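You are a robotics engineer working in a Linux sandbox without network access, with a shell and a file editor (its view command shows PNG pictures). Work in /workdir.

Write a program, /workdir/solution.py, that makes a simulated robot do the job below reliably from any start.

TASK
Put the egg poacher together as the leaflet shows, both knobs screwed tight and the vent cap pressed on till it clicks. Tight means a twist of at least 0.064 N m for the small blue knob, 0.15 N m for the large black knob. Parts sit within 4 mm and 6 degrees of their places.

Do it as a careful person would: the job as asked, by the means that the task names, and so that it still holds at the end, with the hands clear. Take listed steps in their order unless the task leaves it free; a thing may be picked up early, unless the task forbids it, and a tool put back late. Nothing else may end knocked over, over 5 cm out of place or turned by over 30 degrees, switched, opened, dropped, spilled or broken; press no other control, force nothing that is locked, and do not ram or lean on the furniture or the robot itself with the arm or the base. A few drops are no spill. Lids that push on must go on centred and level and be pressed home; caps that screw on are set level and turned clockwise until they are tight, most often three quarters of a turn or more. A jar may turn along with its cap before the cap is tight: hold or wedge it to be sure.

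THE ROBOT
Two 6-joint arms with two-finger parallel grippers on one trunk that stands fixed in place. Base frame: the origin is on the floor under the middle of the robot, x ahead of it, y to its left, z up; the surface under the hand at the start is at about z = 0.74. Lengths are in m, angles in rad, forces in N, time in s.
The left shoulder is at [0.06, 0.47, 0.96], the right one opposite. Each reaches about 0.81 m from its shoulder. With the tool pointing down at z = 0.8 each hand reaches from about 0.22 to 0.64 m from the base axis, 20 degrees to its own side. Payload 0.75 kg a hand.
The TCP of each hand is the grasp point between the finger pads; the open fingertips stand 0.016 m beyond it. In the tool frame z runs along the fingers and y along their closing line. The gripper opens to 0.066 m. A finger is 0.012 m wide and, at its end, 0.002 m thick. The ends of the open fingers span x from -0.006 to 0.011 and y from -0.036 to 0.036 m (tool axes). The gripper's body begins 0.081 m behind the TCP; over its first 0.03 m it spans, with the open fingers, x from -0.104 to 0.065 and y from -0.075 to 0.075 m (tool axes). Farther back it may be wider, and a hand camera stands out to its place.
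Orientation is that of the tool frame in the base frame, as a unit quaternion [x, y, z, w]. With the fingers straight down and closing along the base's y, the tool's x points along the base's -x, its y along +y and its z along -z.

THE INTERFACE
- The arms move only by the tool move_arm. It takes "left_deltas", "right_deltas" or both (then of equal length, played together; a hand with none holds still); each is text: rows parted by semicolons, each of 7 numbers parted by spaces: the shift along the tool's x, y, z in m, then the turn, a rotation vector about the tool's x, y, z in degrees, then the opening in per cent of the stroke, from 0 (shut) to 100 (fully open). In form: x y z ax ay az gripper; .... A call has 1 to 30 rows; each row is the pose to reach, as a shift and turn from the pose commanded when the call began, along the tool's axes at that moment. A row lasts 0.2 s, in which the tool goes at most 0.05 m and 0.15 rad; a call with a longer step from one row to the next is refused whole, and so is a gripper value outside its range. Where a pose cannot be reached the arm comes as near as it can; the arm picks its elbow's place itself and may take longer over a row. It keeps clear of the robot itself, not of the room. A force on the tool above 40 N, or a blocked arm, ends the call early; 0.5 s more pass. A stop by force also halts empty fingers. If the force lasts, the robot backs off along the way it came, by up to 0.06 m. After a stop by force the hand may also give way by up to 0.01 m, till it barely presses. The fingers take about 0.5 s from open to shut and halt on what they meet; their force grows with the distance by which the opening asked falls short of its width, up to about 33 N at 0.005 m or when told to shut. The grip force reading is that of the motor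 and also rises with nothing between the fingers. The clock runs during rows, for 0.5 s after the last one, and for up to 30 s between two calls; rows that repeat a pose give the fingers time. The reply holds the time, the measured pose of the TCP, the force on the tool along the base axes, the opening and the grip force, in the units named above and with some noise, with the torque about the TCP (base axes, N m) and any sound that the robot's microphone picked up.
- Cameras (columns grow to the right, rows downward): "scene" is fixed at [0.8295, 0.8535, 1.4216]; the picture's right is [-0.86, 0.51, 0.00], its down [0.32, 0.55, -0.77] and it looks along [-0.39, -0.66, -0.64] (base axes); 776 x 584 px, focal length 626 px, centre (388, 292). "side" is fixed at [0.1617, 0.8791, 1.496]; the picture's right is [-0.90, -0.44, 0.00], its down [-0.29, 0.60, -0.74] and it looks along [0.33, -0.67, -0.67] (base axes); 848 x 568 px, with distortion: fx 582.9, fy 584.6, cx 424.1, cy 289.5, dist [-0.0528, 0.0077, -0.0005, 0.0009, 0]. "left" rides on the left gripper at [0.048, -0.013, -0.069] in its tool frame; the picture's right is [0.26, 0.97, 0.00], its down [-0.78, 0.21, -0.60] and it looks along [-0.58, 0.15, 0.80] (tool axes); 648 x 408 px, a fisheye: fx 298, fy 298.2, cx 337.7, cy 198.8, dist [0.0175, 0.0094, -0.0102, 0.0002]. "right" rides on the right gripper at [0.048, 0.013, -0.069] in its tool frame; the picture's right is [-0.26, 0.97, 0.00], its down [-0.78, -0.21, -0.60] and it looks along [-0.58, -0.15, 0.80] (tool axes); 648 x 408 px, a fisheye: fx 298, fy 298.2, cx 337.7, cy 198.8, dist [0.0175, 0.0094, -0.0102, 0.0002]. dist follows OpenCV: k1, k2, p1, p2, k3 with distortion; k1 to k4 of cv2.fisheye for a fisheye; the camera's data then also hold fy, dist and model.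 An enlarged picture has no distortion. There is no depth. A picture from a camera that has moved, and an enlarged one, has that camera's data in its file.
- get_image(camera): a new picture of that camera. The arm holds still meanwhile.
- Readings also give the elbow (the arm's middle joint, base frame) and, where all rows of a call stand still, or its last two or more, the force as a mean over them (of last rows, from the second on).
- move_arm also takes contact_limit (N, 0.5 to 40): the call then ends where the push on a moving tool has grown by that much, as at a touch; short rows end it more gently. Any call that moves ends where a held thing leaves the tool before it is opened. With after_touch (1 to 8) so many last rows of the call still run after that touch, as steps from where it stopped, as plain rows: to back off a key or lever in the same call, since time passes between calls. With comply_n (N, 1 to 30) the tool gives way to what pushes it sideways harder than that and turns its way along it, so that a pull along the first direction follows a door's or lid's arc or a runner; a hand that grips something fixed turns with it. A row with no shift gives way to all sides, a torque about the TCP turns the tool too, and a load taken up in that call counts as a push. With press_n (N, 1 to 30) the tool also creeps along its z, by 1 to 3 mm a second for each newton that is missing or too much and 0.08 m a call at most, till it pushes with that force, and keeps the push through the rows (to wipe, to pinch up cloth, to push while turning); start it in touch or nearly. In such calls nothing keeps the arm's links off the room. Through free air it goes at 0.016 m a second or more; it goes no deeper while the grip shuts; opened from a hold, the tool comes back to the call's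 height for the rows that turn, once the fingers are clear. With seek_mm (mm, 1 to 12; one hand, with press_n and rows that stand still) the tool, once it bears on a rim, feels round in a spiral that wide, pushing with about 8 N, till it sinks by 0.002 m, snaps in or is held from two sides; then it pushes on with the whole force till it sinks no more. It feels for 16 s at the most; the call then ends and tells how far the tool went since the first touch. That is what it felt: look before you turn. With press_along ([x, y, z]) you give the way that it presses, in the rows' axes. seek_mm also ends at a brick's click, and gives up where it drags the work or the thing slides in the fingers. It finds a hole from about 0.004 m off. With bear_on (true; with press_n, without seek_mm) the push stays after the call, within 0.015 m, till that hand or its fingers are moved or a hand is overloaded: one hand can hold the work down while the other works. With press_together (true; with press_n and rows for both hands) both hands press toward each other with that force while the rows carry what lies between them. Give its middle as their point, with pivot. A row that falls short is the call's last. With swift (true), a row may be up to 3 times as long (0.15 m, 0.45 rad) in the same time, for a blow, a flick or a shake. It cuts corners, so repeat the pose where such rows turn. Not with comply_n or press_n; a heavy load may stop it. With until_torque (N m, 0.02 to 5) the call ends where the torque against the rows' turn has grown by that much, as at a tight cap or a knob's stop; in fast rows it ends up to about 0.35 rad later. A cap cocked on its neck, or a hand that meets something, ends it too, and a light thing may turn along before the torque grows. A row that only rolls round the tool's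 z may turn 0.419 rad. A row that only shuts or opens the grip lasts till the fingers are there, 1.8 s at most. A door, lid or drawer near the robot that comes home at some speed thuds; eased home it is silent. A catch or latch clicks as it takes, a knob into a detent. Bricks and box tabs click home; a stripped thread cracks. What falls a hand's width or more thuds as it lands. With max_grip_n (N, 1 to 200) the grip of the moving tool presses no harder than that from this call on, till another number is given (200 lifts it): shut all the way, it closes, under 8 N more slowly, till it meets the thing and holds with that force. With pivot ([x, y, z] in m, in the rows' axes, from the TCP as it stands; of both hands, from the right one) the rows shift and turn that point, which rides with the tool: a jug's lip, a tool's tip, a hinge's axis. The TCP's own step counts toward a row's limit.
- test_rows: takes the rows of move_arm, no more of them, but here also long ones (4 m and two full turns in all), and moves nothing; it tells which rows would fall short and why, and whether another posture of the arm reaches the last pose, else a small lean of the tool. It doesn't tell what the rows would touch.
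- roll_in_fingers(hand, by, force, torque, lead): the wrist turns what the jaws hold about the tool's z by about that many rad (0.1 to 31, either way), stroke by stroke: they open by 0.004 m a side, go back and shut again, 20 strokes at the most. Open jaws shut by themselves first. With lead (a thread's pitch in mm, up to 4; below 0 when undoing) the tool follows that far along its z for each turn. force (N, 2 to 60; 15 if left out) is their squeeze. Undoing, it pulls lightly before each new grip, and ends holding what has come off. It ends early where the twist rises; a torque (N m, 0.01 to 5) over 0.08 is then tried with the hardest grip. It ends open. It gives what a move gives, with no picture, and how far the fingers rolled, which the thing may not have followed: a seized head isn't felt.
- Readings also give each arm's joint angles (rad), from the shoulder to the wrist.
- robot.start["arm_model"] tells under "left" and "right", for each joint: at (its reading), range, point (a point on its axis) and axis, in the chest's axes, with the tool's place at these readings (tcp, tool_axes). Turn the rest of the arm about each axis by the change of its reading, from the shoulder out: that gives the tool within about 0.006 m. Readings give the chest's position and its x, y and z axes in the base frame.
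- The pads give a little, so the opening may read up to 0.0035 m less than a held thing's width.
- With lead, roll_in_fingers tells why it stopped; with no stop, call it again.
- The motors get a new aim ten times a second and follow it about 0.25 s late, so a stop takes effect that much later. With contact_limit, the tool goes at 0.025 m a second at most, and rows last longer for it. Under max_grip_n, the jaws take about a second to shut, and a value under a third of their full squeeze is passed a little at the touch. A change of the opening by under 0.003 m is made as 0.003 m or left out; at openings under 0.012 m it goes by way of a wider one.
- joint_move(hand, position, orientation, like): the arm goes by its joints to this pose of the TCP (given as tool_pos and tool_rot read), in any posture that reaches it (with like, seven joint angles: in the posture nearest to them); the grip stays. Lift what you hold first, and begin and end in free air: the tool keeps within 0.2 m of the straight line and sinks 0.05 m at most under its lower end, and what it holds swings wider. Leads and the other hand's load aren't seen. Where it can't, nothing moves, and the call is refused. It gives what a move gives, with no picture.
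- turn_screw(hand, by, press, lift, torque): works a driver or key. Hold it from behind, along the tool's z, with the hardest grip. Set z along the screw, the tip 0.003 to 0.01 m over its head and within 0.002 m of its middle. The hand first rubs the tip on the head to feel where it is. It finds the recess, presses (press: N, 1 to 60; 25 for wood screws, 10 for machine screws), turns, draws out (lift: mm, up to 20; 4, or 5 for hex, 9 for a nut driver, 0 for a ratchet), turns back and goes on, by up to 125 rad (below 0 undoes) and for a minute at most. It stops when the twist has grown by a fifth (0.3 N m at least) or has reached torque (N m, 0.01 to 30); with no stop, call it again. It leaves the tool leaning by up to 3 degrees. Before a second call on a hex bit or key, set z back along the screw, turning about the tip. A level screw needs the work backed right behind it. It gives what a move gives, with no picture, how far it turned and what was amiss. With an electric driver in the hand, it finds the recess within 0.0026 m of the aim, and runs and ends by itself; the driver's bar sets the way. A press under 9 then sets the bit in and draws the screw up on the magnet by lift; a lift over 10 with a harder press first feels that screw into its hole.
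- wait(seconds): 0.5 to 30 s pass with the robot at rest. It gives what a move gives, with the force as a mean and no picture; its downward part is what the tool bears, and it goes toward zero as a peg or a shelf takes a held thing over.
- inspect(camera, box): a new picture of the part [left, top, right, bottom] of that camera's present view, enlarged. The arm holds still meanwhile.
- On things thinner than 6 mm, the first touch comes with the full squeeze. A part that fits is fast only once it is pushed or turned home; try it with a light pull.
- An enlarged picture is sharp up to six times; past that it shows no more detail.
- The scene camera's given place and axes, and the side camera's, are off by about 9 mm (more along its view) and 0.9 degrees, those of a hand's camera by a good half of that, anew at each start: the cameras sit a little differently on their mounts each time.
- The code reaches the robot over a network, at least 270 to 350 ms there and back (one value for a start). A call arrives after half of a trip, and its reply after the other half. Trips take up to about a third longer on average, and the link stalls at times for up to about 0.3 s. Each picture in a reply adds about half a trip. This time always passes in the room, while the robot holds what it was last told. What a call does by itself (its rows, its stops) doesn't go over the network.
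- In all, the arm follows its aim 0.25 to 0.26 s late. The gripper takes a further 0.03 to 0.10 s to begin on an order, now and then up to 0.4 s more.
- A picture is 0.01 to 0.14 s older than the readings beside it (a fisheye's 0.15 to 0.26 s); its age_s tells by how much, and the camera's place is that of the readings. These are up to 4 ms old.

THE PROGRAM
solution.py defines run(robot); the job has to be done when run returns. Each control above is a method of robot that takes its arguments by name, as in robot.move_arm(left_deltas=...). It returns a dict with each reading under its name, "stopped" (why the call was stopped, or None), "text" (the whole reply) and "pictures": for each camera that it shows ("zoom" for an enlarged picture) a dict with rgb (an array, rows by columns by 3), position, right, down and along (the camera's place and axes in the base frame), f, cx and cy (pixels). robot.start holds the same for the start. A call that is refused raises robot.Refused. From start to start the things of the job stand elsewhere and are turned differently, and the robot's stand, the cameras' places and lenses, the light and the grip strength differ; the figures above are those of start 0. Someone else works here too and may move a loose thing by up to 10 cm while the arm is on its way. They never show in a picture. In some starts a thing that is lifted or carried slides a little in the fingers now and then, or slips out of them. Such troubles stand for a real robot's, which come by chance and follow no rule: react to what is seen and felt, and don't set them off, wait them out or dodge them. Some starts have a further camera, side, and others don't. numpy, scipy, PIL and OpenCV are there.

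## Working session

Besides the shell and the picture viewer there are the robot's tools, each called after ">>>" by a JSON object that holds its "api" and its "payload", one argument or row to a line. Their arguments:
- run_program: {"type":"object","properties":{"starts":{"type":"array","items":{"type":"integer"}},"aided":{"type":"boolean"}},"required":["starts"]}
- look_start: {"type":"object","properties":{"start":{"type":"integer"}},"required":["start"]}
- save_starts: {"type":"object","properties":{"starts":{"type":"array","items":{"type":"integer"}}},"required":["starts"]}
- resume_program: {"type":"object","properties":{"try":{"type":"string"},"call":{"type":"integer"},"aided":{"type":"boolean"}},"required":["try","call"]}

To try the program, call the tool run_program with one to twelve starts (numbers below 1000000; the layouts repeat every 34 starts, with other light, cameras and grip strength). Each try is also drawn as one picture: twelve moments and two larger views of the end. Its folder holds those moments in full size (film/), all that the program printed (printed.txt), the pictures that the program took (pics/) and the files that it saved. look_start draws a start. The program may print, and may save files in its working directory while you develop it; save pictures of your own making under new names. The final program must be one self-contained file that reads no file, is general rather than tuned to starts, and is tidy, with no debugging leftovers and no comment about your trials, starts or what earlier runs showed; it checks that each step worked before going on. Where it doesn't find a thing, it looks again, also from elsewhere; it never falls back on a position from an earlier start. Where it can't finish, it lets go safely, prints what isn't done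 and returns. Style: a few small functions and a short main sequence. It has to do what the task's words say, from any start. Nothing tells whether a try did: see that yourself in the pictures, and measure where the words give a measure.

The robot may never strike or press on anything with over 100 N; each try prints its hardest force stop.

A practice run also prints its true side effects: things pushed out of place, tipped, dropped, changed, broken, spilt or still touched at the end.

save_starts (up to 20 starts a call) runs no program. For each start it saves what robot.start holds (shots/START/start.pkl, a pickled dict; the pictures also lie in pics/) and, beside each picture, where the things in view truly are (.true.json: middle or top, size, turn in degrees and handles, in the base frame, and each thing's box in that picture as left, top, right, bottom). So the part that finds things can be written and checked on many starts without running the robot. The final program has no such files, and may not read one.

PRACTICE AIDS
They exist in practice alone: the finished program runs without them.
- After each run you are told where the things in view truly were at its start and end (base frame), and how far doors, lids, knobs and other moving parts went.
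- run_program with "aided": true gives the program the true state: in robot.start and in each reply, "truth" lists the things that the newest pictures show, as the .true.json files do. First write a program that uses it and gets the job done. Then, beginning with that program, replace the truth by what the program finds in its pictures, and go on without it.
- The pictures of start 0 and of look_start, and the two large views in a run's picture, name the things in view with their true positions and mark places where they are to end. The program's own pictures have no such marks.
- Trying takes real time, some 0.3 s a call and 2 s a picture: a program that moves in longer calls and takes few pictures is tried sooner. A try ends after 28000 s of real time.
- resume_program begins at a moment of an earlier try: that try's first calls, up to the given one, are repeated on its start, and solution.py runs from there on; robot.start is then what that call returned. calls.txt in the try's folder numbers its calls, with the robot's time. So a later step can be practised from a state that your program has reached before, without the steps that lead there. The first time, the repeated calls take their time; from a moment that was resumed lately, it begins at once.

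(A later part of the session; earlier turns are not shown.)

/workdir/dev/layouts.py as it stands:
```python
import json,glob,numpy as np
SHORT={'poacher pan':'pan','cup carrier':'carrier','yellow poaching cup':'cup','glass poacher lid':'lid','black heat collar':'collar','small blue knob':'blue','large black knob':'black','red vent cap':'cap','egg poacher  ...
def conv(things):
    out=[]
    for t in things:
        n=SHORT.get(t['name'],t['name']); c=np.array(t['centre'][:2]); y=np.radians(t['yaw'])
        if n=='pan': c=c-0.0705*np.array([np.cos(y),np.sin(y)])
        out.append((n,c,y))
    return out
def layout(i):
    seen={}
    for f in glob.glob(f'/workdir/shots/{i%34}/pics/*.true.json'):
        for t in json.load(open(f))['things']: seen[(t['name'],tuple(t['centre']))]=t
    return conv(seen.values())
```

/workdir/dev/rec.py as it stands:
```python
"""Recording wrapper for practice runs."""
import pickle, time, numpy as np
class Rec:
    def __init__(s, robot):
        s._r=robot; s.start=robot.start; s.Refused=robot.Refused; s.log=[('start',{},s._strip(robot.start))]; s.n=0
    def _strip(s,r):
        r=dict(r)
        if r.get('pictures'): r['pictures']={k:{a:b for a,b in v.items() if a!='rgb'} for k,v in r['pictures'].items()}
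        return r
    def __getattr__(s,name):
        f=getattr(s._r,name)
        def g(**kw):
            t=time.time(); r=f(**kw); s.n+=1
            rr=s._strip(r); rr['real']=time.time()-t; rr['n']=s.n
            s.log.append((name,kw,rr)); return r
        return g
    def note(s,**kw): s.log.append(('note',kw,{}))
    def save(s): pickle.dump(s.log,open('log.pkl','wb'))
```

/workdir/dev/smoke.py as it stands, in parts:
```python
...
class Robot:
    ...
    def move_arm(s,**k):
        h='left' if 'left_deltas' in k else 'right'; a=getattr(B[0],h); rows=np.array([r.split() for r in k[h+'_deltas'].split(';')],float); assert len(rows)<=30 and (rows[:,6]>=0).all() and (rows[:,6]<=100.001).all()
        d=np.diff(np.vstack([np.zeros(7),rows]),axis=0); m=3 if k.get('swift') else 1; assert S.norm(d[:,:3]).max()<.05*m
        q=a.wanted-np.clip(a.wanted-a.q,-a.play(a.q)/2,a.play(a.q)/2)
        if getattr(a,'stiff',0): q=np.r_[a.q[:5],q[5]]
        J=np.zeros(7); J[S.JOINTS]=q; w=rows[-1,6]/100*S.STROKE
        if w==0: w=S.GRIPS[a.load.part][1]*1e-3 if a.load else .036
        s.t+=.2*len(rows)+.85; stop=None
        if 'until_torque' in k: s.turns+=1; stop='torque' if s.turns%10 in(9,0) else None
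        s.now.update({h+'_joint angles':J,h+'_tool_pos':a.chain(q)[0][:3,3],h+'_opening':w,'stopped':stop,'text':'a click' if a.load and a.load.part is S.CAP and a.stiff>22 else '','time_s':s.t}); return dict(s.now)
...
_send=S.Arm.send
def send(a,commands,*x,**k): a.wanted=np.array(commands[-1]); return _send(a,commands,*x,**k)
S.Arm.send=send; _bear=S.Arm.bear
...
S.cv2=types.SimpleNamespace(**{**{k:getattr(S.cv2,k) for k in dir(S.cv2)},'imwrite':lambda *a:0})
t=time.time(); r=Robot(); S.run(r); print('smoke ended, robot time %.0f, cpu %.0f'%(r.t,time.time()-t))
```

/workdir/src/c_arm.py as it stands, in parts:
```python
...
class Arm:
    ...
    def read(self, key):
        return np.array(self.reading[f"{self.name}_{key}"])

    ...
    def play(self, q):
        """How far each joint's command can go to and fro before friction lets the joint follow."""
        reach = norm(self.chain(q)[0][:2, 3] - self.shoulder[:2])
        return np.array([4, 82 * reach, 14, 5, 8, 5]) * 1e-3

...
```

```bash
cd /workdir; grep -n -B22 -m1 "TROUBLE" /tmp/smoke/log.txt | sed 's/TRUE off.*F/F/' | cut -c1-120
```

```text
109-[208]  sight l cup slack 30 True m 0.80 s 1.00 err [0.  0.  0.5] yaw 0 votes 0.00
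110-[210]  sight l cup slack 5 True m 0.80 s 1.00 err [0.  0.  0.5] yaw 0 votes 0.00
111-[212]  sight l cup slack 2 True m 0.80 s 1.00 err [0.  0.  0.5] yaw 0 votes 0.00
112-[217]  load l cup open 4.0 m 0.80/0.80/0.80 s 1.00 change [ 0. -0.  0.  0. -0. -0.] err [-0.  -0.  20.5] yaw 0
113-[217] PICKED left cup lean 1
114-[220]  load l cup open 4.0 m 0.80/0.80/0.80 s 1.00 change [ 0. -0.  0.  0. -0. -0.] err [-367.7 -159.1   80.1] yaw -
115-[220]  sight l pan slack 3 True m 0.80 s 1.00 err [-181.2  -21.3    0. ] yaw 0 votes 0.02
116-[220]  sight l carrier slack 2 True m 0.80 s 1.00 err [-194.9 -295.1   46.2] yaw 43 votes 0.02
117-[222]  load l cup open 4.0 m 0.80/0.80/0.80 s 1.00 change [ 0. -0.  0.  0.  0. -0.] err [-364.  -165.6   58. ] yaw -
118-[222]  sight l pan slack 3 True m 0.80 s 1.00 err [-181.2  -21.3   -0. ] yaw 0 votes 0.02
119-[222]  sight l carrier slack 2 True m 0.80 s 1.00 err [-194.9 -295.1   46.3] yaw 43 votes 0.02
120-[223] OFFERED cup believed [ 0.1 -0.4 29.3] TRUE off seat [101.2 -53.3  23.2] tilt 0 yaw -164
121-[229]   descended bel [ 3.1 -5.3  3.1] F [-0.  0. -1.] op 4.0
122-[230]   bear 4 bel [ 3.1 -5.3  3.1] F [-0.  0. -1.] op 4.0
123-[231]   stir 0.004 bel [ 3.1 -5.3  3.1] F [-0.  0. -1.] op 4.0
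124-[232]   bear 4 bel [ 3.1 -5.3  3.1] F [-0.  0. -1.] op 4.0
125-[233]   bear 4 bel [ 3.1 -5.3  3.1] F [-0.  0. -1.] op 4.0
126-[234]   stir 0.006 bel [ 3.1 -5.3  3.1] F [-0.  0. -1.] op 4.0
127-[235]   bear 4 bel [ 3.1 -5.3  3.1] F [-0.  0. -1.] op 4.0
128-[236]   bear 4 bel [ 3.1 -5.3  3.1] F [-0.  0. -1.] op 4.0
129-[237]   stir 0.008 bel [ 3.1 -5.3  3.1] F [-0.  0. -1.] op 4.0
130-[238]   bear 4 bel [ 3.1 -5.3  3.1] F [-0.  0. -1.] op 4.0
131:[238] TROUBLE at 
```

```bash
cd /workdir; export OMP_NUM_THREADS=1; sed 's/^t=time.time(); r=Robot/_tr=S.Arm.trim\ndef trim(a,g,free=True):\n    q0=a.q; _tr(a,g,free)\n    if 222<a.robot.n<230: print(a.robot.n,a.q*1000,(a.q-q0)*1000,S.twist_between(a.tool,g)*1000,a.sag*1000)\nS.Arm.trim=trim\n&/' dev/smoke.py > /tmp/smoke2.py; python3 /tmp/smoke2.py 1 2>&1 | head -8
```

```text
223 [ 1003.5   412.3  1749.2   -12.3   971.6 -1817.8] [ 0.  12.9  0.   0.  -6.8  5. ] [ 0.1  0.1 -0.1  5.3  2.8  0.2] [  0.   0. -14.  -0.  -0.  -0.]
224 [ 1003.5   423.7  1749.2   -12.3   965.1 -1817.7] [ 0.  11.3  0.   0.  -6.5  0. ] [0.1 0.1 0.  1.3 0.2 0.2] [  0.   0. -14.  -0.  -0.  -0.]
225 [ 1003.5   435.4  1749.2   -12.3   957.8 -1817.7] [ 0.  11.7  0.   0.  -7.2  0.1] [ 0.1  0.1 -0.  -2.5 -2.2  0.3] [  0.   0. -14.  -0.  -0.  -0.]
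226 [ 1003.5   447.1  1749.2   -12.3   950.3 -1817.6] [ 0.  11.7  0.   0.  -7.5  0.1] [ 0.1  0.1 -0.  -6.  -4.5  0.3] [  0.   0. -14.  -0.  -0.  -0.]
227 [ 1003.5   458.8  1749.2   -12.3   942.6 -1817.6] [ 0.  11.7  0.   0.  -7.7  0.1] [ 0.1  0.1 -0.  -9.3 -6.7  0.3] [  0.   0. -14.  -0.  -0.  -0.]
228 [ 1003.5   470.4  1749.2   -12.3   934.6 -1817.5] [ 0.  11.6  0.   0.  -8.   0.1] [  0.1   0.1  -0.1 -12.3  -8.7   0.3] [  0.   0. -14.  -0.  -0.  -0.]
229 [ 1003.5   472.8  1752.2   -12.3   900.1 -1817.3] [  0.    2.4   3.    0.  -34.5   0.2] [-2.7  4.6 -3.3 12.3  6.7  0.5] [  0.   0. -14.  -0.  -0.  -0.]
Trying again, as the cup doesn't go in.
```

```bash
cd /workdir; export OMP_NUM_THREADS=1; python3 - <<'EOF'
p='dev/smoke.py'; s=open(p).read()
s=s.replace("        q=a.wanted-np.clip(a.wanted-a.q,-a.play(a.q)/2,a.play(a.q)/2)\n","        q=a.q; half=a.play(a.wanted[-1])/2\n        for c in a.wanted: q=c-np.clip(c-q,-half,half)\n")
s=s.replace("a.wanted=np.array(commands[-1])","a.wanted=np.array(commands)")
open(p,'w').write(s)
EOF
for i in 1 23; do timeout 500 python3 dev/smoke.py $i 2>&1 | tail -5 | cut -c1-150; done
```

```text
[309] DONE carrier [ 13.7 273.8 -46.2] tilt 0 yaw -41 ; cup [101.2 -53.3  23.2] tilt 0 yaw -164 ; cup [101.2 -53.3  23.2] tilt 0 yaw -164 ; cup [101.2
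smoke ended, robot time 523, cpu 8
[335] DONE carrier [  0.  257.7 -46.2] tilt 0 yaw -33 ; cup [-256.7  -54.6   23.2] tilt 0 yaw 122 ; cup [-256.7  -54.6   23.2] tilt 0 yaw 122 ; cup [-
smoke ended, robot time 566, cpu 9
```

```bash
cd /workdir; rm -rf /tmp/smoke/*
```

```text
(no output)
```

>>> {"api": "run_program", "payload": {
  "starts": [0,1,2,5,10,13,16,21,23,32],
  "aided": true
}}

```text
start 0: the program ran to its end; ended at 518 s after 262 calls; force stops 9, the hardest at 60 N; side effects: gr vent cap is still touched; picture: runs/019_start0/film.png
truly, at the start (base frame, m): poacher pan middle [0.562, -0.054, 0.771], turned -44.0 degrees; cup carrier middle [0.522, 0.284, 0.751], turned -72.0 degrees; yellow poaching cup middle [0.301, 0.448, 0.764], turned -86.0 degrees; yellow poaching cup middle [0.438, 0.561, 0.764], turned -35.0 degrees; yellow poaching cup middle [0.598, 0.499, 0.764], turned 111.0 degrees; yellow poaching cup middle [0.662, 0.208, 0.764], turned 161.0 degrees; glass poacher lid middle [0.524, -0.227, 0.771], turned -130.0 degrees; black heat collar middle [0.298, -0.385, 0.744], turned -69.0 degrees; small blue knob middle [0.301, 0.312, 0.75], turned -117.0 degrees; large black knob middle [0.569, -0.46, 0.754], turned -161.0 degrees; red vent cap middle [0.736, -0.286, 0.748], turned 10.0 degrees
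truly, at the end (base frame, m): poacher pan middle [0.378, -0.003, 0.771], turned -38.0 degrees; cup carrier middle [0.522, 0.284, 0.751], turned -72.0 degrees; yellow poaching cup middle [0.301, 0.448, 0.764], turned -86.0 degrees; yellow poaching cup middle [0.438, 0.561, 0.764], turned -35.0 degrees; yellow poaching cup middle [0.598, 0.499, 0.764], turned 111.0 degrees; yellow poaching cup middle [0.662, 0.208, 0.764], turned 161.0 degrees; glass poacher lid middle [0.652, -0.3, 0.771], turned -156.0 degrees; black heat collar middle [0.652, -0.3, 0.79], turned -147.0 degrees; small blue knob middle [0.301, 0.312, 0.75], turned -117.0 degrees; red vent cap middle [0.601, -0.323, 0.796], turned 5.0 degrees
the force on the tool passed its limit at 60 N (the readings are from after the stop); the commanded pose is now the measured one.
[260] TROUBLE at 
Trying again, as the right arm was stopped: stopped in row 3 (right hand): the force on the tool passed its limit at 52 N (the readings are from after the stop); the commanded pose is now the measured one.
[261] GAVE UP the vent cap could not be handled
[261] TROUBLE at main>assemble>persist
Traceback (most recent call last):
  File "solution.py", line 1694, in main
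    try: assemble(bench, thing)
         ~~~~~~~~^^^^^^^^^^^^^^
  File "solution.py", line 1529, in assemble
    persist(bench, thing, install)
    ~~~~~~~^^^^^^^^^^^^^^^^^^^^^^^
  File "solution.py", line 1520, in persist
    raise Failure(f"the {thing.part.name} could not be handled")
<run_path>.Failure: the vent cap could not be handled

During handling of the above exception, another exception occurred:

Traceback (most recent call last):
  File "solution.py", line 1577, in guarded
    try: main(robot)
         ~~~~^^^^^^^
  File "solution.py", line 1698, in main
    free_hand(bench)
    ~~~~~~~~~^^^^^^^
  File "solution.py", line 1667, in free_hand
    tb = traceback.extract_tb(sys.exc_info()[2]); log('TROUBLE at', '>'.join(f.name for f in tb if f.name != 'g')); _free(bench)
                                                                                                                    ~~~~~^^^^^^^
  File "solution.py", line 1503, in free_hand
    put_down(bench, arm)
    ~~~~~~~~^^^^^^^^^^^^
  File "solution.py", line 1186, in put_down
    carry(bench, arm, lifted(pose, 0.025))
    ~~~~~^^^^^^^^^^^^^^^^^^^^^^^^^^^^^^^^^
  File "solution.py", line 1130, in carry
    arm.travel(arm.raised(holding_at(arm, pose), 0), max(tops + [TABLE]) + 0.035 + arm.tool[2, 3] - now[2, 3])
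    ~~~~~~~~~~^^^^^^^^^^^^^^^^^^^^^^^^^^^^^^^^^^^^^^^^^^^^^^^^^^^^^^^^^^^^^^^^^^^^^^^^^^^^^^^^^^^^^^^^^^^^^^^^
  File "solution.py", line 622, in travel
    self.move(*ends, goal, opening=opening)
    ~~~~~~~~~^^^^^^^^^^^^^^^^^^^^^^^^^^^^^^
  File "solution.py", line 606, in move
    self.follow(path[1:], opening)
    ~~~~~~~~~~~^^^^^^^^^^^^^^^^^^^
  File "solution.py", line 585, in follow
    raise Failure(f"the {self.name} arm was stopped: {self.reading['stopped']}")
<run_path>.Failure: the right arm was stopped: stopped in row 3 (right hand): the force on the tool passed its limit at 47 N (the readings are from after the stop); the commanded pose is now the measured one

start 1: the program ran to its end; ended at 608 s after 334 calls; force stops 0; side effects: none; picture: runs/019_start1/film.png
truly, at the start (base frame, m): poacher pan middle [0.563, 0.017, 0.771], turned -29.0 degrees; cup carrier middle [0.515, 0.325, 0.751], turned -70.0 degrees; yellow poaching cup middle [0.342, 0.52, 0.764], turned 135.0 degrees; yellow poaching cup middle [0.477, 0.523, 0.764], turned -89.0 degrees; yellow poaching cup middle [0.711, 0.501, 0.764], turned 69.0 degrees; yellow poaching cup middle [0.667, 0.248, 0.764], turned 171.0 degrees; glass poacher lid middle [0.528, -0.149, 0.771], turned -116.0 degrees; black heat collar middle [0.644, -0.373, 0.744], turned 91.0 degrees; small blue knob middle [0.265, 0.126, 0.75], turned 83.0 degrees; large black knob middle [0.423, -0.411, 0.754], turned 35.0 degrees; red vent cap middle [0.581, -0.392, 0.748], turned -122.0 degrees
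truly, at the end (base frame, m): poacher pan middle [0.388, 0.017, 0.771], turned -22.0 degrees; cup carrier middle [0.324, 0.043, 0.797], turned -115.0 degrees; yellow poaching cup middle [0.376, 0.062, 0.787], turned 20.0 degrees; yellow poaching cup middle [0.305, 0.095, 0.787], turned 111.0 degrees; yellow poaching cup middle [0.272, 0.024, 0.787], turned -160.0 degrees; yellow poaching cup middle [0.343, -0.01, 0.787], turned -69.0 degrees; glass poacher lid middle [0.528, -0.149, 0.771], turned -116.0 degrees; black heat collar middle [0.644, -0.373, 0.744], turned 91.0 degrees; small blue knob middle [0.324, 0.043, 0.817], turned -78.0 degrees; large black knob middle [0.423, -0.411, 0.754], turned 35.0 degrees; red vent cap middle [0.581, -0.392, 0.748], turned -122.0 degrees
Trying again, as the blue knob is not as it was.
[124] TROUBLE at 
Trying again, as the blue knob is not as it was.
[129] TROUBLE at 
Trying again, as the blue knob is not as it was.
[134] GAVE UP the blue knob could not be handled
[134] TROUBLE at main>assemble>persist
Trying again, as the cup is not as it was.
[173] TROUBLE at 
Trying again, as a pose is out of the left arm's reach.
[229] TROUBLE at 
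[334] DONE carrier [ 1.4 -0.4 -0.2] tilt 0 yaw -3 ; cup [ 0.2 -0.6  0.2] tilt 0 yaw 1 ; cup [-0.2 -0.4  0.2] tilt 0 yaw 1 ; cup [0.6 0.2 0.2] tilt 0 yaw 0 ; blue [0.  0.  6.2] tilt 0 ; cup [-0.6 -0.2  0.2] tilt 0 yaw 0 ; pan [322.6  43.4]

start 2: the program ran to its end; ended at 504 s after 267 calls; force stops 6, the hardest at 41 N; side effects: none; picture: runs/019_start2/film.png
truly, at the start (base frame, m): poacher pan middle [0.628, -0.109, 0.771], turned -34.0 degrees; cup carrier middle [0.512, 0.183, 0.751], turned -83.0 degrees; yellow poaching cup middle [0.299, 0.255, 0.764], turned 87.0 degrees; yellow poaching cup middle [0.432, 0.349, 0.764], turned -102.0 degrees; yellow poaching cup middle [0.582, 0.429, 0.764], turned 87.0 degrees; yellow poaching cup middle [0.677, 0.111, 0.764], turned 175.0 degrees; glass poacher lid middle [0.503, -0.272, 0.771], turned -134.0 degrees; black heat collar middle [0.425, -0.58, 0.744], turned 102.0 degrees; small blue knob middle [0.345, 0.024, 0.75], turned -86.0 degrees; large black knob middle [0.544, -0.49, 0.754], turned 110.0 degrees; red vent cap middle [0.755, -0.508, 0.748], turned 153.0 degrees
truly, at the end (base frame, m): poacher pan middle [0.39, -0.003, 0.771], turned -27.0 degrees; cup carrier middle [0.512, 0.183, 0.751], turned -83.0 degrees; yellow poaching cup middle [0.299, 0.255, 0.764], turned 87.0 degrees; yellow poaching cup middle [0.432, 0.349, 0.764], turned -102.0 degrees; yellow poaching cup middle [0.582, 0.429, 0.764], turned 87.0 degrees; yellow poaching cup middle [0.677, 0.111, 0.764], turned 175.0 degrees; glass poacher lid middle [0.327, 0.03, 0.827], turned -38.0 degrees; black heat collar middle [0.327, 0.03, 0.846], turned 177.0 degrees; small blue knob middle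 [0.36, 0.179, 0.75], turned -73.0 degrees; large black knob middle [0.327, 0.03, 0.87], turned 9.0 degrees; red vent cap middle [0.618, -0.497, 0.748], turned 176.0 degrees
Trying again, as the black knob is not as it was.
[165] TROUBLE at 
Trying again, as the black knob is not as it was.
[170] TROUBLE at 
Trying again, as the black knob is not as it was.
[175] GAVE UP the black knob could not be handled
[175] TROUBLE at main>assemble>persist
Trying again, as the vent cap is out of reach now.
[200] TROUBLE at 
Trying again, as the vent cap is out of reach now.
[209] TROUBLE at 
Trying again, as the vent cap doesn't click.
[257] GAVE UP the vent cap could not be handled
[257] TROUBLE at main>assemble>persist
[267] DONE lid [-0.2  1.   0. ] tilt 0 yaw -11 ; collar [0. 0. 0.] tilt 0 ; black [0.  0.  5.5] tilt 0 ; pan [327.2  29. ]

start 5: the program ran to its end; ended at 531 s after 299 calls; force stops 0; side effects: none; picture: runs/019_start5/film.png
truly, at the start (base frame, m): poacher pan middle [0.578, -0.16, 0.771], turned -34.0 degrees; cup carrier middle [0.484, 0.108, 0.751], turned -89.0 degrees; yellow poaching cup middle [0.402, 0.352, 0.764], turned 149.0 degrees; yellow poaching cup middle [0.522, 0.325, 0.764], turned -120.0 degrees; yellow poaching cup middle [0.696, 0.339, 0.764], turned -68.0 degrees; yellow poaching cup middle [0.641, 0.065, 0.764], turned -172.0 degrees; glass poacher lid middle [0.517, -0.405, 0.771], turned -140.0 degrees; black heat collar middle [0.303, -0.25, 0.744], turned 174.0 degrees; small blue knob middle [0.266, 0.169, 0.75], turned 92.0 degrees; large black knob middle [0.507, -0.598, 0.754], turned 91.0 degrees; red vent cap middle [0.711, -0.41, 0.748], turned -82.0 degrees
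truly, at the end (base frame, m): poacher pan middle [0.375, -0.011, 0.771], turned -32.0 degrees; cup carrier middle [0.315, 0.026, 0.797], turned -122.0 degrees; yellow poaching cup middle [0.303, 0.081, 0.788], turned 103.0 degrees; yellow poaching cup middle [0.371, 0.037, 0.788], turned 13.0 degrees; yellow poaching cup middle [0.262, 0.013, 0.788], turned -168.0 degrees; yellow poaching cup middle [0.328, -0.029, 0.788], turned -80.0 degrees; glass poacher lid middle [0.517, -0.405, 0.771], turned -140.0 degrees; black heat collar middle [0.303, -0.25, 0.744], turned 174.0 degrees; small blue knob middle [0.315, 0.026, 0.817], turned -78.0 degrees; large black knob middle [0.507, -0.598, 0.754], turned 91.0 degrees; red vent cap middle [0.711, -0.41, 0.748], turned -82.0 degrees
Trying again, as the blue knob is not as it was.
[131] TROUBLE at 
Trying again, as the blue knob is not as it was.
[136] TROUBLE at 
Trying again, as the blue knob is not as it was.
[141] GAVE UP the blue knob could not be handled
[141] TROUBLE at main>assemble>persist
[299] DONE cup [ 1.4 -1.6  1.2] tilt 0 yaw 0 ; blue [0.  0.  6.2] tilt 0 ; cup [0.6 0.4 1.2] tilt 0 yaw 0 ; cup [ 0.4 -0.4  1.2] tilt 0 yaw -3 ; cup [ 1.6 -0.4  1.2] tilt 0 yaw -1 ; carrier [-0.2 -0.4 -0.2] tilt 0 yaw 0 ; pan [315.2  26.4]

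start 10: the program ran to its end; ended at 519 s after 270 calls; force stops 6, the hardest at 48 N; side effects: none; picture: runs/019_start10/film.png
truly, at the start (base frame, m): poacher pan middle [0.369, -0.007, 0.771], turned -99.0 degrees; cup carrier middle [0.515, 0.325, 0.751], turned -70.0 degrees; yellow poaching cup middle [0.322, 0.437, 0.764], turned 179.0 degrees; yellow poaching cup middle [0.31, 0.268, 0.764], turned -140.0 degrees; yellow poaching cup middle [0.514, 0.555, 0.764], turned 24.0 degrees; yellow poaching cup middle [0.563, -0.005, 0.764], turned -22.0 degrees; glass poacher lid middle [0.658, -0.251, 0.771], turned -23.0 degrees; black heat collar middle [0.365, -0.398, 0.744], turned 130.0 degrees; small blue knob middle [0.587, 0.115, 0.75], turned -36.0 degrees; large black knob middle [0.31, -0.248, 0.754], turned 67.0 degrees; red vent cap middle [0.493, -0.356, 0.748], turned -161.0 degrees; egg poacher leaflet middle [0.791, 0.289, 0.873], turned -86.0 degrees
truly, at the end (base frame, m): poacher pan middle [0.336, -0.043, 0.771], turned -88.0 degrees; cup carrier middle [0.515, 0.325, 0.751], turned -70.0 degrees; yellow poaching cup middle [0.322, 0.437, 0.764], turned 179.0 degrees; yellow poaching cup middle [0.31, 0.268, 0.764], turned -140.0 degrees; yellow poaching cup middle [0.514, 0.555, 0.764], turned 24.0 degrees; yellow poaching cup middle [0.563, -0.005, 0.764], turned -22.0 degrees; glass poacher lid middle [0.348, 0.024, 0.831], turned -125.0 degrees; black heat collar middle [0.344, 0.025, 0.85], turned 106.0 degrees; small blue knob middle [0.587, 0.115, 0.75], turned -36.0 degrees; large black knob middle [0.34, 0.025, 0.874], turned -154.0 degrees; red vent cap middle [0.494, -0.357, 0.748],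 turned -140.0 degrees
Trying again, as the black knob is not as it was.
[167] TROUBLE at 
Trying again, as the black knob is not as it was.
[172] TROUBLE at 
Trying again, as the black knob is not as it was.
[177] GAVE UP the black knob could not be handled
[177] TROUBLE at main>assemble>persist
Trying again, as the vent cap doesn't click.
[215] TROUBLE at 
Trying again, as the lid doesn't show.
[250] TROUBLE at 
Trying again, as the vent cap is not as it was.
[269] GAVE UP the vent cap could not be handled
[269] TROUBLE at main>assemble>persist
[270] DONE collar [-4.  1.  0.] tilt 10 ; black [-8.   1.   5.5] tilt 10 ; lid [14.5 -3.5  4. ] tilt 10 yaw -37 ; pan [333.5  27.5]

start 13: the program ran to its end; ended at 696 s after 403 calls; force stops 0; side effects: none; picture: runs/019_start13/film.png
truly, at the start (base frame, m): poacher pan middle [0.578, -0.059, 0.771], turned -34.0 degrees; cup carrier middle [0.5, 0.219, 0.751], turned -67.0 degrees; yellow poaching cup middle [0.435, 0.38, 0.764], turned 180.0 degrees; yellow poaching cup middle [0.363, 0.479, 0.764], turned 128.0 degrees; yellow poaching cup middle [0.468, 0.47, 0.764], turned 177.0 degrees; yellow poaching cup middle [0.668, 0.126, 0.764], turned -178.0 degrees; glass poacher lid middle [0.542, -0.268, 0.771], turned -139.0 degrees; black heat collar middle [0.751, -0.387, 0.744], turned 12.0 degrees; small blue knob middle [0.335, -0.199, 0.75], turned -79.0 degrees; large black knob middle [0.434, -0.48, 0.754], turned 0.0 degrees; red vent cap middle [0.694, -0.449, 0.748], turned -12.0 degrees
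truly, at the end (base frame, m): poacher pan middle [0.376, -0.014, 0.771], turned -30.0 degrees; cup carrier middle [0.5, 0.219, 0.751], turned -67.0 degrees; yellow poaching cup middle [0.435, 0.38, 0.764], turned 180.0 degrees; yellow poaching cup middle [0.363, 0.479, 0.764], turned 128.0 degrees; yellow poaching cup middle [0.468, 0.47, 0.764], turned 177.0 degrees; yellow poaching cup middle [0.668, 0.126, 0.764], turned -178.0 degrees; glass poacher lid middle [0.315, 0.023, 0.827], turned 60.0 degrees; black heat collar middle [0.314, 0.022, 0.846], turned 75.0 degrees; small blue knob middle [0.335, -0.199, 0.75], turned -79.0 degrees; large black knob middle [0.315, 0.023, 0.87], turned -96.0 degrees; red vent cap middle [0.615, -0.462, 0.748], turned -11.0 degrees
Trying again, as a move was refused (row 1 steps farther than a row can; nothing moved).
[111] TROUBLE at 
Trying again, as the black knob is not as it was.
[194] TROUBLE at 
Trying again, as the black knob is not as it was.
[199] TROUBLE at 
Trying again, as the black knob is not as it was.
[204] GAVE UP the black knob could not be handled
[204] TROUBLE at main>assemble>persist
Trying again, as no grip reaches the vent cap.
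[264] TROUBLE at 
Trying again, as no grip reaches the vent cap.
[330] TROUBLE at 
Trying again, as no grip reaches the vent cap.
[401] GAVE UP the vent cap could not be handled
[401] TROUBLE at main>assemble>persist
[402] DONE lid [0.1 1.8 0. ] tilt 0 yaw 90 ; collar [-1. -1.  0.] tilt 0 ; black [0.  0.  5.5] tilt 0 ; pan [314.9  21.2]

start 16: the program ran to its end; ended at 703 s after 353 calls; force stops 0; side effects: none; picture: runs/019_start16/film.png
truly, at the start (base frame, m): poacher pan middle [0.486, -0.173, 0.771], turned -35.0 degrees; cup carrier middle [0.536, 0.127, 0.751], turned -71.0 degrees; yellow poaching cup middle [0.34, 0.343, 0.764], turned 108.0 degrees; yellow poaching cup middle [0.291, 0.207, 0.764], turned 65.0 degrees; yellow poaching cup middle [0.627, 0.431, 0.764], turned 71.0 degrees; yellow poaching cup middle [0.645, 0.015, 0.764], turned 180.0 degrees; glass poacher lid middle [0.501, -0.326, 0.771], turned -116.0 degrees; black heat collar middle [0.588, -0.519, 0.744], turned -128.0 degrees; small blue knob middle [0.318, 0.125, 0.75], turned -70.0 degrees; large black knob middle [0.475, -0.519, 0.754], turned 132.0 degrees; red vent cap middle [0.747, -0.485, 0.748], turned 72.0 degrees
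truly, at the end (base frame, m): poacher pan middle [0.363, 0.001, 0.771], turned -37.0 degrees; cup carrier middle [0.307, 0.044, 0.797], turned -125.0 degrees; yellow poaching cup middle [0.297, 0.1, 0.787], turned 100.0 degrees; yellow poaching cup middle [0.361, 0.054, 0.787], turned 9.0 degrees; yellow poaching cup middle [0.316, -0.01, 0.787], turned -81.0 degrees; yellow poaching cup middle [0.252, 0.035, 0.787], turned -171.0 degrees; glass poacher lid middle [0.501, -0.326, 0.771], turned -116.0 degrees; black heat collar middle [0.588, -0.519, 0.744], turned -128.0 degrees; small blue knob middle [0.307, 0.044, 0.812], turned 97.0 degrees; large black knob middle [0.475, -0.519, 0.754], turned 132.0 degrees; red vent cap middle [0.747, -0.485, 0.748], turned 72.0 degrees
Trying again, as no grip reaches the cup.
[289] TROUBLE at 
[353] DONE cup [0.1 0.7 0.2] tilt 0 yaw -1 ; cup [-1.1  0.3  0.2] tilt 0 yaw -1 ; blue [0.  0.  1.2] tilt 0 ; carrier [ 0.3  0.6 -0.2] tilt 0 yaw 2 ; cup [-0.7  1.1  0.2] tilt 0 yaw -1 ; cup [-0.3  0.9  0.2] tilt 0 yaw 0 ; pan [306.7  43.4]

start 21: the program ran to its end; ended at 534 s after 283 calls; force stops 12, the hardest at 48 N; side effects: none; picture: runs/019_start21/film.png
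truly, at the start (base frame, m): poacher pan middle [0.56, -0.276, 0.771], turned -32.0 degrees; cup carrier middle [0.515, 0.025, 0.751], turned -70.0 degrees; yellow poaching cup middle [0.323, 0.124, 0.764], turned -179.0 degrees; yellow poaching cup middle [0.459, 0.294, 0.764], turned -124.0 degrees; yellow poaching cup middle [0.728, 0.255, 0.764], turned -90.0 degrees; yellow poaching cup middle [0.665, -0.068, 0.764], turned -176.0 degrees; glass poacher lid middle [0.522, -0.445, 0.771], turned -150.0 degrees; black heat collar middle [0.387, -0.654, 0.744], turned -82.0 degrees; small blue knob middle [0.394, 0.182, 0.75], turned 86.0 degrees; large black knob middle [0.704, -0.697, 0.754], turned -36.0 degrees; red vent cap middle [0.257, -0.423, 0.748], turned -136.0 degrees
truly, at the end (base frame, m): poacher pan middle [0.372, -0.012, 0.771], turned -37.0 degrees; cup carrier middle [0.529, 0.158, 0.751], turned -59.0 degrees; yellow poaching cup middle [0.318, 0.21, 0.764], turned -173.0 degrees; yellow poaching cup middle [0.459, 0.294, 0.764], turned -124.0 degrees; yellow poaching cup middle [0.728, 0.255, 0.764], turned -90.0 degrees; yellow poaching cup middle [0.665, -0.068, 0.764], turned -176.0 degrees; glass poacher lid middle [0.315, 0.03, 0.827], turned -46.0 degrees; black heat collar middle [0.315, 0.029, 0.846], turned 13.0 degrees; small blue knob middle [0.394, 0.182, 0.75], turned 86.0 degrees; large black knob middle [0.758, -0.709, 0.754], turned -34.0 degrees; red vent cap middle [0.509, -0.408, 0.749], turned -83.0 degrees
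Trying again, as the black knob is not as it was.
[150] TROUBLE at 
Trying again, as no grip reaches the black knob.
[157] TROUBLE at 
Trying again, as no grip reaches the black knob.
[164] GAVE UP the black knob could not be handled
[164] TROUBLE at main>assemble>persist
Trying again, as the vent cap is not as it was.
[167] TROUBLE at 
Trying again, as the vent cap doesn't click.
[214] TROUBLE at 
Trying again, as the vent cap doesn't click.
[271] GAVE UP the vent cap could not be handled
[271] TROUBLE at main>assemble>persist
[283] DONE collar [ 0. -1.  0.] tilt 0 ; lid [-0.7 -0.4  0. ] tilt 0 yaw -9 ; pan [315.7  30.4]

start 23: the program ran to its end; ended at 634 s after 356 calls; force stops 0; side effects: none; picture: runs/019_start23/film.png
truly, at the start (base frame, m): poacher pan middle [0.628, -0.227, 0.771], turned -40.0 degrees; cup carrier middle [0.574, 0.076, 0.751], turned -73.0 degrees; yellow poaching cup middle [0.45, 0.303, 0.764], turned -77.0 degrees; yellow poaching cup middle [0.291, -0.028, 0.764], turned 4.0 degrees; yellow poaching cup middle [0.33, 0.134, 0.764], turned -42.0 degrees; yellow poaching cup middle [0.675, 0.28, 0.764], turned -100.0 degrees; glass poacher lid middle [0.657, -0.425, 0.771], turned -141.0 degrees; black heat collar middle [0.557, -0.661, 0.744], turned 124.0 degrees; small blue knob middle [0.33, -0.163, 0.75], turned 152.0 degrees; large black knob middle [0.702, -0.615, 0.754], turned 31.0 degrees; red vent cap middle [0.38, -0.505, 0.748], turned -9.0 degrees
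truly, at the end (base frame, m): poacher pan middle [0.379, -0.013, 0.771], turned -29.0 degrees; cup carrier middle [0.318, 0.021, 0.797], turned -90.0 degrees; yellow poaching cup middle [0.358, -0.019, 0.788], turned -45.0 degrees; yellow poaching cup middle [0.358, 0.061, 0.788], turned 46.0 degrees; yellow poaching cup middle [0.279, 0.061, 0.788], turned 137.0 degrees; yellow poaching cup middle [0.279, -0.018, 0.788], turned -135.0 degrees; glass poacher lid middle [0.657, -0.425, 0.771], turned -141.0 degrees; black heat collar middle [0.557, -0.661, 0.744], turned 124.0 degrees; small blue knob middle [0.318, 0.021, 0.817], turned 3.0 degrees; large black knob middle [0.702, -0.615, 0.754], turned 31.0 degrees; red vent cap middle [0.38, -0.505, 0.748], turned -9.0 degrees
Trying again, as the cup is not as it was.
[55] TROUBLE at 
Trying again, as the pan is not as it was.
[110] TROUBLE at 
Trying again, as the blue knob is not as it was.
[197] TROUBLE at 
Trying again, as the blue knob is not as it was.
[202] TROUBLE at 
Trying again, as the blue knob is not as it was.
[207] GAVE UP the blue knob could not be handled
[207] TROUBLE at main>assemble>persist
Trying again, as a pose is out of the left arm's reach.
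[317] TROUBLE at 
[356] DONE cup [ 0.4 -0.4  1.2] tilt 0 yaw 0 ; cup [0.6 0.4 1.2] tilt 0 yaw 2 ; blue [0.  0.  6.2] tilt 0 ; carrier [ 0.7 -0.2 -0.2] tilt 0 yaw 29 ; cup [0.4 0.4 1.2] tilt 0 yaw 1 ; cup [0.6 0.6 1.2] tilt 0 yaw 0 ; pan [317.3  21.2]

start 32: the program ran to its end; ended at 275 s after 153 calls; force stops 0; side effects: none; picture: runs/019_start32/film.png
truly, at the start (base frame, m): poacher pan middle [0.578, 0.04, 0.771], turned -34.0 degrees; cup carrier middle [0.515, 0.325, 0.751], turned -70.0 degrees; yellow poaching cup middle [0.497, 0.558, 0.764], turned -8.0 degrees; yellow poaching cup middle [0.685, 0.592, 0.764], turned -132.0 degrees; yellow poaching cup middle [0.638, 0.45, 0.764], turned 158.0 degrees; yellow poaching cup middle [0.656, 0.225, 0.764], turned 174.0 degrees; glass poacher lid middle [0.47, -0.159, 0.771], turned -131.0 degrees; black heat collar middle [0.663, -0.397, 0.744], turned -82.0 degrees; small blue knob middle [0.313, 0.173, 0.75], turned -36.0 degrees; large black knob middle [0.399, -0.36, 0.754], turned 153.0 degrees; red vent cap middle [0.492, -0.436, 0.748], turned 141.0 degrees
truly, at the end (base frame, m): poacher pan middle [0.391, 0.003, 0.771], turned -25.0 degrees; cup carrier middle [0.515, 0.325, 0.751], turned -70.0 degrees; yellow poaching cup middle [0.497, 0.558, 0.764], turned -8.0 degrees; yellow poaching cup middle [0.685, 0.592, 0.764], turned -132.0 degrees; yellow poaching cup middle [0.638, 0.45, 0.764], turned 158.0 degrees; yellow poaching cup middle [0.656, 0.225, 0.764], turned 174.0 degrees; glass poacher lid middle [0.327, 0.032, 0.827], turned 2.0 degrees; black heat collar middle [0.663, -0.397, 0.744], turned -82.0 degrees; small blue knob middle [0.313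, 0.173, 0.75], turned -36.0 degrees; large black knob middle [0.399, -0.36, 0.754], turned 153.0 degrees; red vent cap middle [0.492, -0.436, 0.748], turned 141.0 degrees
Trying again, as the place of the lid doesn't show.
[79] TROUBLE at 
Trying again, as the lid is nowhere in sight.
[116] TROUBLE at 
Trying again, as the lid is nowhere in sight.
[153] GAVE UP the lid could not be handled
```

```bash
cd /workdir; awk '/checkpoint dragged/{f=1} f' runs/019_start2/log.txt | head -62 | cut -c1-190
```

```text
[59] checkpoint dragged
[61]  sight r pan slack 6 True m 0.81 s 0.86 err [-5.6 -2.2 -0.5] yaw -0 votes 0.79
[63]  sight r pan slack 6 True m 0.82 s 0.93 err [-4.8 -2.4 -0.2] yaw -1 votes 1.03
[65]  sight r lid slack 30 True m 0.61 s 0.78 err [-4.2  0.1 -1.2] yaw 0 votes 3.27
[67]  sight r lid slack 5 True m 0.46 s 0.66 err [-4.7  0.2 -1.5] yaw 0 votes 3.90
[69]  sight r lid slack 2 True m 0.40 s 0.61 err [-4.3  0.5 -1.1] yaw 0 votes 4.36
[75]  load r lid open 13.5 m 0.39/0.38/0.38 s 0.51 change [-1.2 -0.5 -0.1  0.3 -0.6  0.4] err [-4.9 -0.  -1.7] yaw -0 TILT 2
[75] PICKED right lid lean 1
[77]  load r lid open 13.5 m 0.26/0.27/0.27 s 0.54 change [-1.6 -1.5  1.3  0.4 -0.6  0.9] err [-4.2 -1.9 -1.6] yaw -0
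[82]  load r lid open 13.5 m 0.28/0.27/0.27 s 0.53 change [-1.5 -0.8  0.4  0.1 -0.7  0.6] err [-4.7 -2.  -1.8] yaw 0
[84] OFFERED lid believed [ 0.3 -0.3 10. ] TRUE off seat [-1.3 -1.2 11. ] tilt 1 yaw 1
[87]   descended bel [ 0.4 -0.8 -0.7] TRUE off seat [-1.3 -2.2  1. ] tilt 0 yaw 1 F [ -5. -11.  -3.] op 13.5
[88]   bear 4 bel [ 0.  -0.8 -1.1] TRUE off seat [-1.3 -2.2  0. ] tilt 0 yaw 1 F [-1. -4.  3.] op 13.5
[89]   stir 0.004 bel [-0.7 -3.3 -1.3] TRUE off seat [-0.8 -1.1  0. ] tilt 0 yaw 1 F [ -7. -12.   2.] op 13.5
[90]   bear 4 bel [-0.8 -3.7 -1.3] TRUE off seat [-0.8 -1.1  0. ] tilt 0 yaw 1 F [-2. -2.  5.] op 13.5
[91]   bear 0 bel [-1.4 -4.3 -1.2] TRUE off seat [-0.2 -1.   0. ] tilt 0 yaw -9 F [ 6. 14.  2.] op 13.5
[92]   released bel [-0.8 -4.6 -0.8] TRUE off seat [0.8 1.  0. ] tilt 0 yaw -9 F [4. 8. 0.] op 39.6
[95]  sight r lid slack 3 True m 0.31 s 0.76 err [-5.  -0.6 -0.8] yaw -2 votes 0.36
[95]  sight r pan slack 3 True m 0.36 s 0.65 err [-4.4  0.6  3.4] yaw -3 votes 0.02
[95] INSTALLED lid TRUE off seat [0.8 1.  0. ] tilt 0 yaw -9 t 173
[95] checkpoint lid2
[97]  sight r collar slack 30 True m 0.77 s 1.00 err [-4.2 -0.8  0.5] 
[99]  sight r collar slack 5 True m 0.73 s 1.00 err [-4.  -0.8  0.1] 
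[101]  sight r collar slack 2 True m 0.73 s 1.00 err [-4.2 -0.9  0. ] 
[108]  load r collar open 48.8 m 0.72/0.72/0.72 s 0.77 change [ 0.1 -0.1 -0.6 -0.  -0.  -0.1] err [-3.6  0.2 -0.2]
[108] PICKED right collar lean 0
[110]  load r collar open 48.8 m 0.71/0.71/0.71 s 0.77 change [-0.2 -0.1  0.4  0.7 -0.3 -0.1] err [-4.1  0.2 -1.1] TILT 2
[110]  sight r lid slack 3 True m 0.58 s 0.38 err [-5.1 -0.2 -0.9] yaw -0 votes 0.89
[115]  load r collar open 48.8 m 0.57/0.35/0.36 s 0.77 change [ 0.1  0.1 -0.1 -0.6  0.7  0. ] err [-4.2  0.6 -1.1]
[115]  sight r lid slack 3 True m 0.51 s 0.51 err [-5.2 -0.5 -0.8] yaw 0 votes 1.63
[119] OFFERED collar believed [-1.5  1.5 20.4] TRUE off seat [-3.  1. 20.] tilt 1
[124]   descended bel [0.9 1.3 2.2] TRUE off seat [-1.  1.  2.] tilt 1 F [ 2.  4. -2.] op 48.8
[125]   bear 0 bel [1.1 1.6 5.5] TRUE off seat [-1.  1.  5.] tilt 1 F [ -6. -10.  -3.] op 48.8
[126]   released bel [1.1 1.9 5.7] TRUE off seat [-1.  1.  0.] tilt 0 F [-3. -6. -2.] op 66.0
[129]  sight r collar slack 3 True m 0.84 s 1.00 err [-4.   0.  -0.1] 
[129]  sight r lid slack 3 True m 0.47 s 0.76 err [-5.7 -0.3 -0.9] yaw -1 votes 0.73
[129] INSTALLED collar TRUE off seat [-1.  1.  0.] tilt 0 t 229
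[129] checkpoint collar3
[131]  sight r black knob slack 30 True m 0.41 s 1.00 err [-4.3 -0.5  0.4] 
[133]  sight r black knob slack 5 True m 0.24 s 1.00 err [-4.7 -0.3  0.6] 
[135]  sight r black knob slack 2 True m 0.27 s 1.00 err [-4.7 -0.2  0.4] 
[142]  load r black knob open 34.7 m 0.39/0.35/0.37 s 0.75 change [-1.  -0.2  0.3 -0.   0.3 -0. ] err [-3.5 -0.3 -0.7]
[142] PICKED right black knob lean 0
[145]  load r black knob open 34.7 m 0.26/0.27/0.30 s 0.81 change [0. 0. 0. 0. 0. 0.] err [-3.6 -2.1 -0.6]
[145]  sight r lid slack 3 True m 0.38 s 0.43 err [-5.2 -1.3 -0.1] yaw -0 votes 0.97
[150]  load r black knob open 34.7 m 0.20/0.22/0.12 s 0.75 change [0. 0. 0. 0. 0. 0.] err [-3.8 -2.1  0.1]
[150]  sight r lid slack 3 True m 0.29 s 0.44 err [-5.1 -1.5 -0.1] yaw 0 votes 1.19
[154] OFFERED black knob believed [-0.8 -2.4 10.6] TRUE off seat [0.  0.  9.5] tilt 0
[155]   descended bel [0.8 1.1 9.5] TRUE off seat [2.  3.  8.5] tilt 0 F [ 3.  5. 10.] op 34.7
[156]   bear 4 bel [1.1 1.3 9.5] TRUE off seat [2.  3.  8.5] tilt 0 F [ 3.  8. 12.] op 34.7
[157]   stir 0.004 bel [1.2 0.1 7.9] TRUE off seat [1.  0.  6.5] tilt 1 F [ -6. -10.   4.] op 34.7
[158]   bear 4 bel [1.9 0.9 7.9] TRUE off seat [0.  1.  6.5] tilt 0 F [ 2.  4. 11.] op 34.7
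[159]   bear 10 bel [2.  0.9 7.6] TRUE off seat [0.  1.  6.5] tilt 0 F [ 6. 10. 17.] op 34.7
[160]   turned 327 {'until_torque': 0.1} free q6 163 lag 10 Tz 0.03 Fz 8 op 34.7 knob 11 base -36 pan -27 z 5.5 hand [-4.   0.2 30.3]
[161]   bear 0 bel [ 2.1 -0.2  6. ] TRUE off seat [0.  0.  5.5] tilt 0 F [ 1.  4. -2.] op 34.7
[162]   released bel [2.7 0.1 6.1] TRUE off seat [0.  0.  5.5] tilt 0 F [3. 6. 0.] op 60.7
[163] INSTALLED black knob TRUE off seat [0.  0.  5.5] tilt 0 t 301
[163] checkpoint black4
[165]  sight r black knob slack 4 False m 0.19 s 1.00 err [-4.  -0.7 -5.6] 
[165] TROUBLE at 
[168]  sight r lid slack 6 True m 0.43 s 0.92 err [-5.  -1.7 -5.2] yaw -2 votes 0.94
[170]  sight r black knob slack 4 False m 0.16 s 1.00 err [-2.9 -1.9 -5.6] 
```

```bash
cd /workdir; awk '/OFFERED vent cap/{f=1} f' runs/019_start2/log.txt | head -24 | cut -c1-200 | sed 's/TRUE off seat/T/; s/; the commanded pose.*//'; echo;  awk '/OFFERED vent cap/{f=1} f' runs/019_start0/log.txt | head -26 | cut -c1-200 | sed 's/TRUE off seat/T/; s/; the commanded pose.*//'
```

```text
[242] OFFERED vent cap believed [ 0.1 -0.1 10.3] T [-2.3 -0.1  6. ] tilt 3
[243]   descended bel [ 0.4  0.4 10.1] T [-2.3  0.9  5. ] tilt 3 F [-1. -5.  2.] op 17.2
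[244]   bear 4 bel [0.4 0.5 9.8] T [-1.3  0.9  5. ] tilt 3 F [-0. -2.  3.] op 17.2
[245]   stir 0.004 bel [-1.2 -1.2  4.8] T [-0.1  0.5  0. ] tilt 2 F [ -9. -13.  -1.] op 17.2
[246]   bear 4 bel [-0.7 -0.6  4.5] T [-0.1  0.5  0. ] tilt 2 F [1. 2. 5.] op 17.2
[247]   bear 10 bel [-0.9 -0.6  4. ] T [-0.1 -0.5  0. ] tilt 1 F [ 5.  7. 15.] op 17.2
[248]   bear 15 bel [-1.4 -1.4 -0.3] T [-0.1 -0.5  0. ] tilt 0 F [-1. -2. 14.] op 17.2
[249]   bear 20 bel [-2.1 -2.2 -5.1] T [-1.1 -0.5  0. ] tilt 2 F [-1. -3. 14.] op 15.8
[250]   bear 25 bel [-2.  -2.2 -5.2] T [-1.1 -0.5  0. ] tilt 2 F [ 1.  1. 25.] op 15.8
[251]   bear 30 bel [-1.9 -2.1 -5.3] T [-1.1 -0.5  0. ] tilt 2 F [ 5.  9. 36.] op 15.8
[252]   ! stopped in row 4 (right hand): the force on the tool passed its limit at 40 N (the readings are from after the stop)
[252]   bear 35 bel [-1.5 -1.4 -4.8] T [-0.1  0.5  0. ] tilt 1 F [6. 9. 7.] op 15.8
[253]   ! stopped in row 10 (right hand): the force on the tool passed its limit at 41 N (the readings are from after the stop)
[253]   bear 40 bel [-1.8 -1.6 -5. ] T [-0.1 -0.5  0. ] tilt 1 F [4. 7. 7.] op 15.8
[254]   ! stopped in row 10 (right hand): the force on the tool passed its limit at 40 N (the readings are from after the stop)
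[254]   bear 45 bel [-1.4 -1.3 -4.9] T [-0.1 -0.5  0. ] tilt 1 F [3. 4. 2.] op 15.8
[255]   ! stopped in row 11 (right hand): the force on the tool passed its limit at 41 N (the readings are from after the stop)
[255]   bear 50 bel [-1.  -0.7 -4.9] T [-1.1 -0.5  0. ] tilt 1 F [5. 8. 6.] op 15.8
[256]   ! stopped in row 11 (right hand): the force on the tool passed its limit at 40 N (the readings are from after the stop)
[256]   bear 55 bel [-1.  -0.5 -4.8] T [-1.1 -0.5  0. ] tilt 1 F [6. 9. 6.] op 15.8
[257]   ! stopped in row 10 (right hand): the force on the tool passed its limit at 40 N (the readings are from after the stop)
[257]   bear 60 bel [-1.  -0.4 -4.8] T [-1.1 -0.5  0. ] tilt 1 F [5. 8. 4.] op 15.8
[257] GAVE UP the vent cap could not be handled
[257] TROUBLE at main>assemble>persist

[241] OFFERED vent cap believed [-0.3  0.5 11.3] T [-0.8  1.   6. ] tilt 0
[242]   descended bel [ 1.3  1.8 11.1] T [-0.7  1.5  6. ] tilt 1 F [1. 1. 5.] op 16.3
[243]   bear 4 bel [ 1.7  1.4 10.4] T [-0.7  0.5  5. ] tilt 1 F [-2. -5.  4.] op 16.3
[244]   stir 0.004 bel [2.  2.2 5.1] T [-0.3 -0.6  0. ] tilt 1 F [2. 5. 7.] op 16.3
[245]   bear 4 bel [2.4 2.9 4.9] T [-0.3  0.4  0. ] tilt 1 F [ 0.  1. 10.] op 16.3
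[246]   ! heard: snap
[246]   bear 10 bel [2.8 2.7 3.9] T [-0.3  0.4 -1. ] tilt 1 F [-4. -6. 11.] op 16.3
[247]   bear 15 bel [2.9 2.8 3.8] T [-0.3  0.4 -1. ] tilt 1 F [-2. -2. 20.] op 16.5
[248]   bear 20 bel [2.9 2.9 3.7] T [-0.3  0.4 -1. ] tilt 1 F [ 5.  7. 30.] op 16.5
[249]   bear 25 bel [3.1 2.9 3.6] T [-0.3  0.4 -1. ] tilt 1 F [ 5.  8. 35.] op 16.5
[250]   bear 30 bel [3.1 3.  3.6] T [-0.3  0.4 -1. ] tilt 1 F [ 4.  7. 37.] op 16.5
[251]   ! stopped in row 4 (right hand): the force on the tool passed its limit at 40 N (the readings are from after the stop)
[251]   bear 35 bel [2.8 2.8 3.8] T [-0.3  0.4 -1. ] tilt 1 F [-4. -4. -1.] op 16.3
[252]   ! stopped in row 10 (right hand): the force on the tool passed its limit at 43 N (the readings are from after the stop)
[252]   bear 40 bel [2.8 2.9 3.9] T [-0.3  0.4 -1. ] tilt 1 F [-3. -5. -1.] op 16.5
[253]   ! stopped in row 10 (right hand): the force on the tool passed its limit at 40 N (the readings are from after the stop)
[253]   bear 45 bel [2.8 2.9 3.9] T [-0.3  0.4 -1. ] tilt 1 F [-4. -5. -1.] op 16.5
[254]   ! stopped in row 10 (right hand): the force on the tool passed its limit at 40 N (the readings are from after the stop)
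[254]   bear 50 bel [2.8 3.  3.9] T [-0.3  0.4 -1. ] tilt 1 F [-3. -4. -1.] op 16.5
[255]   ! stopped in row 10 (right hand): the force on the tool passed its limit at 40 N (the readings are from after the stop)
[255]   bear 55 bel [2.5 2.5 3.9] T [-0.3 -0.6 -1. ] tilt 1 F [-4. -7. -3.] op 16.5
[256]   ! stopped in row 11 (right hand): the force on the tool passed its limit at 43 N (the readings are from after the stop)
[256]   bear 60 bel [2.6 2.9 3.9] T [-0.3 -0.6 -1. ] tilt 1 F [-4. -5. -1.] op 16.5
[256] TROUBLE at 
[259]  load r vent cap open 16.5 m 0.68/0.70/0.70 s 0.62 change [ 1.5  0.3 -1.3 -0.5  1.9  0.1] err [ 0.3 -2.1  4.3]
[260]   ! stopped in row 3 (right hand): the force on the tool passed its limit at 60 N (the readings are from after the stop)
```

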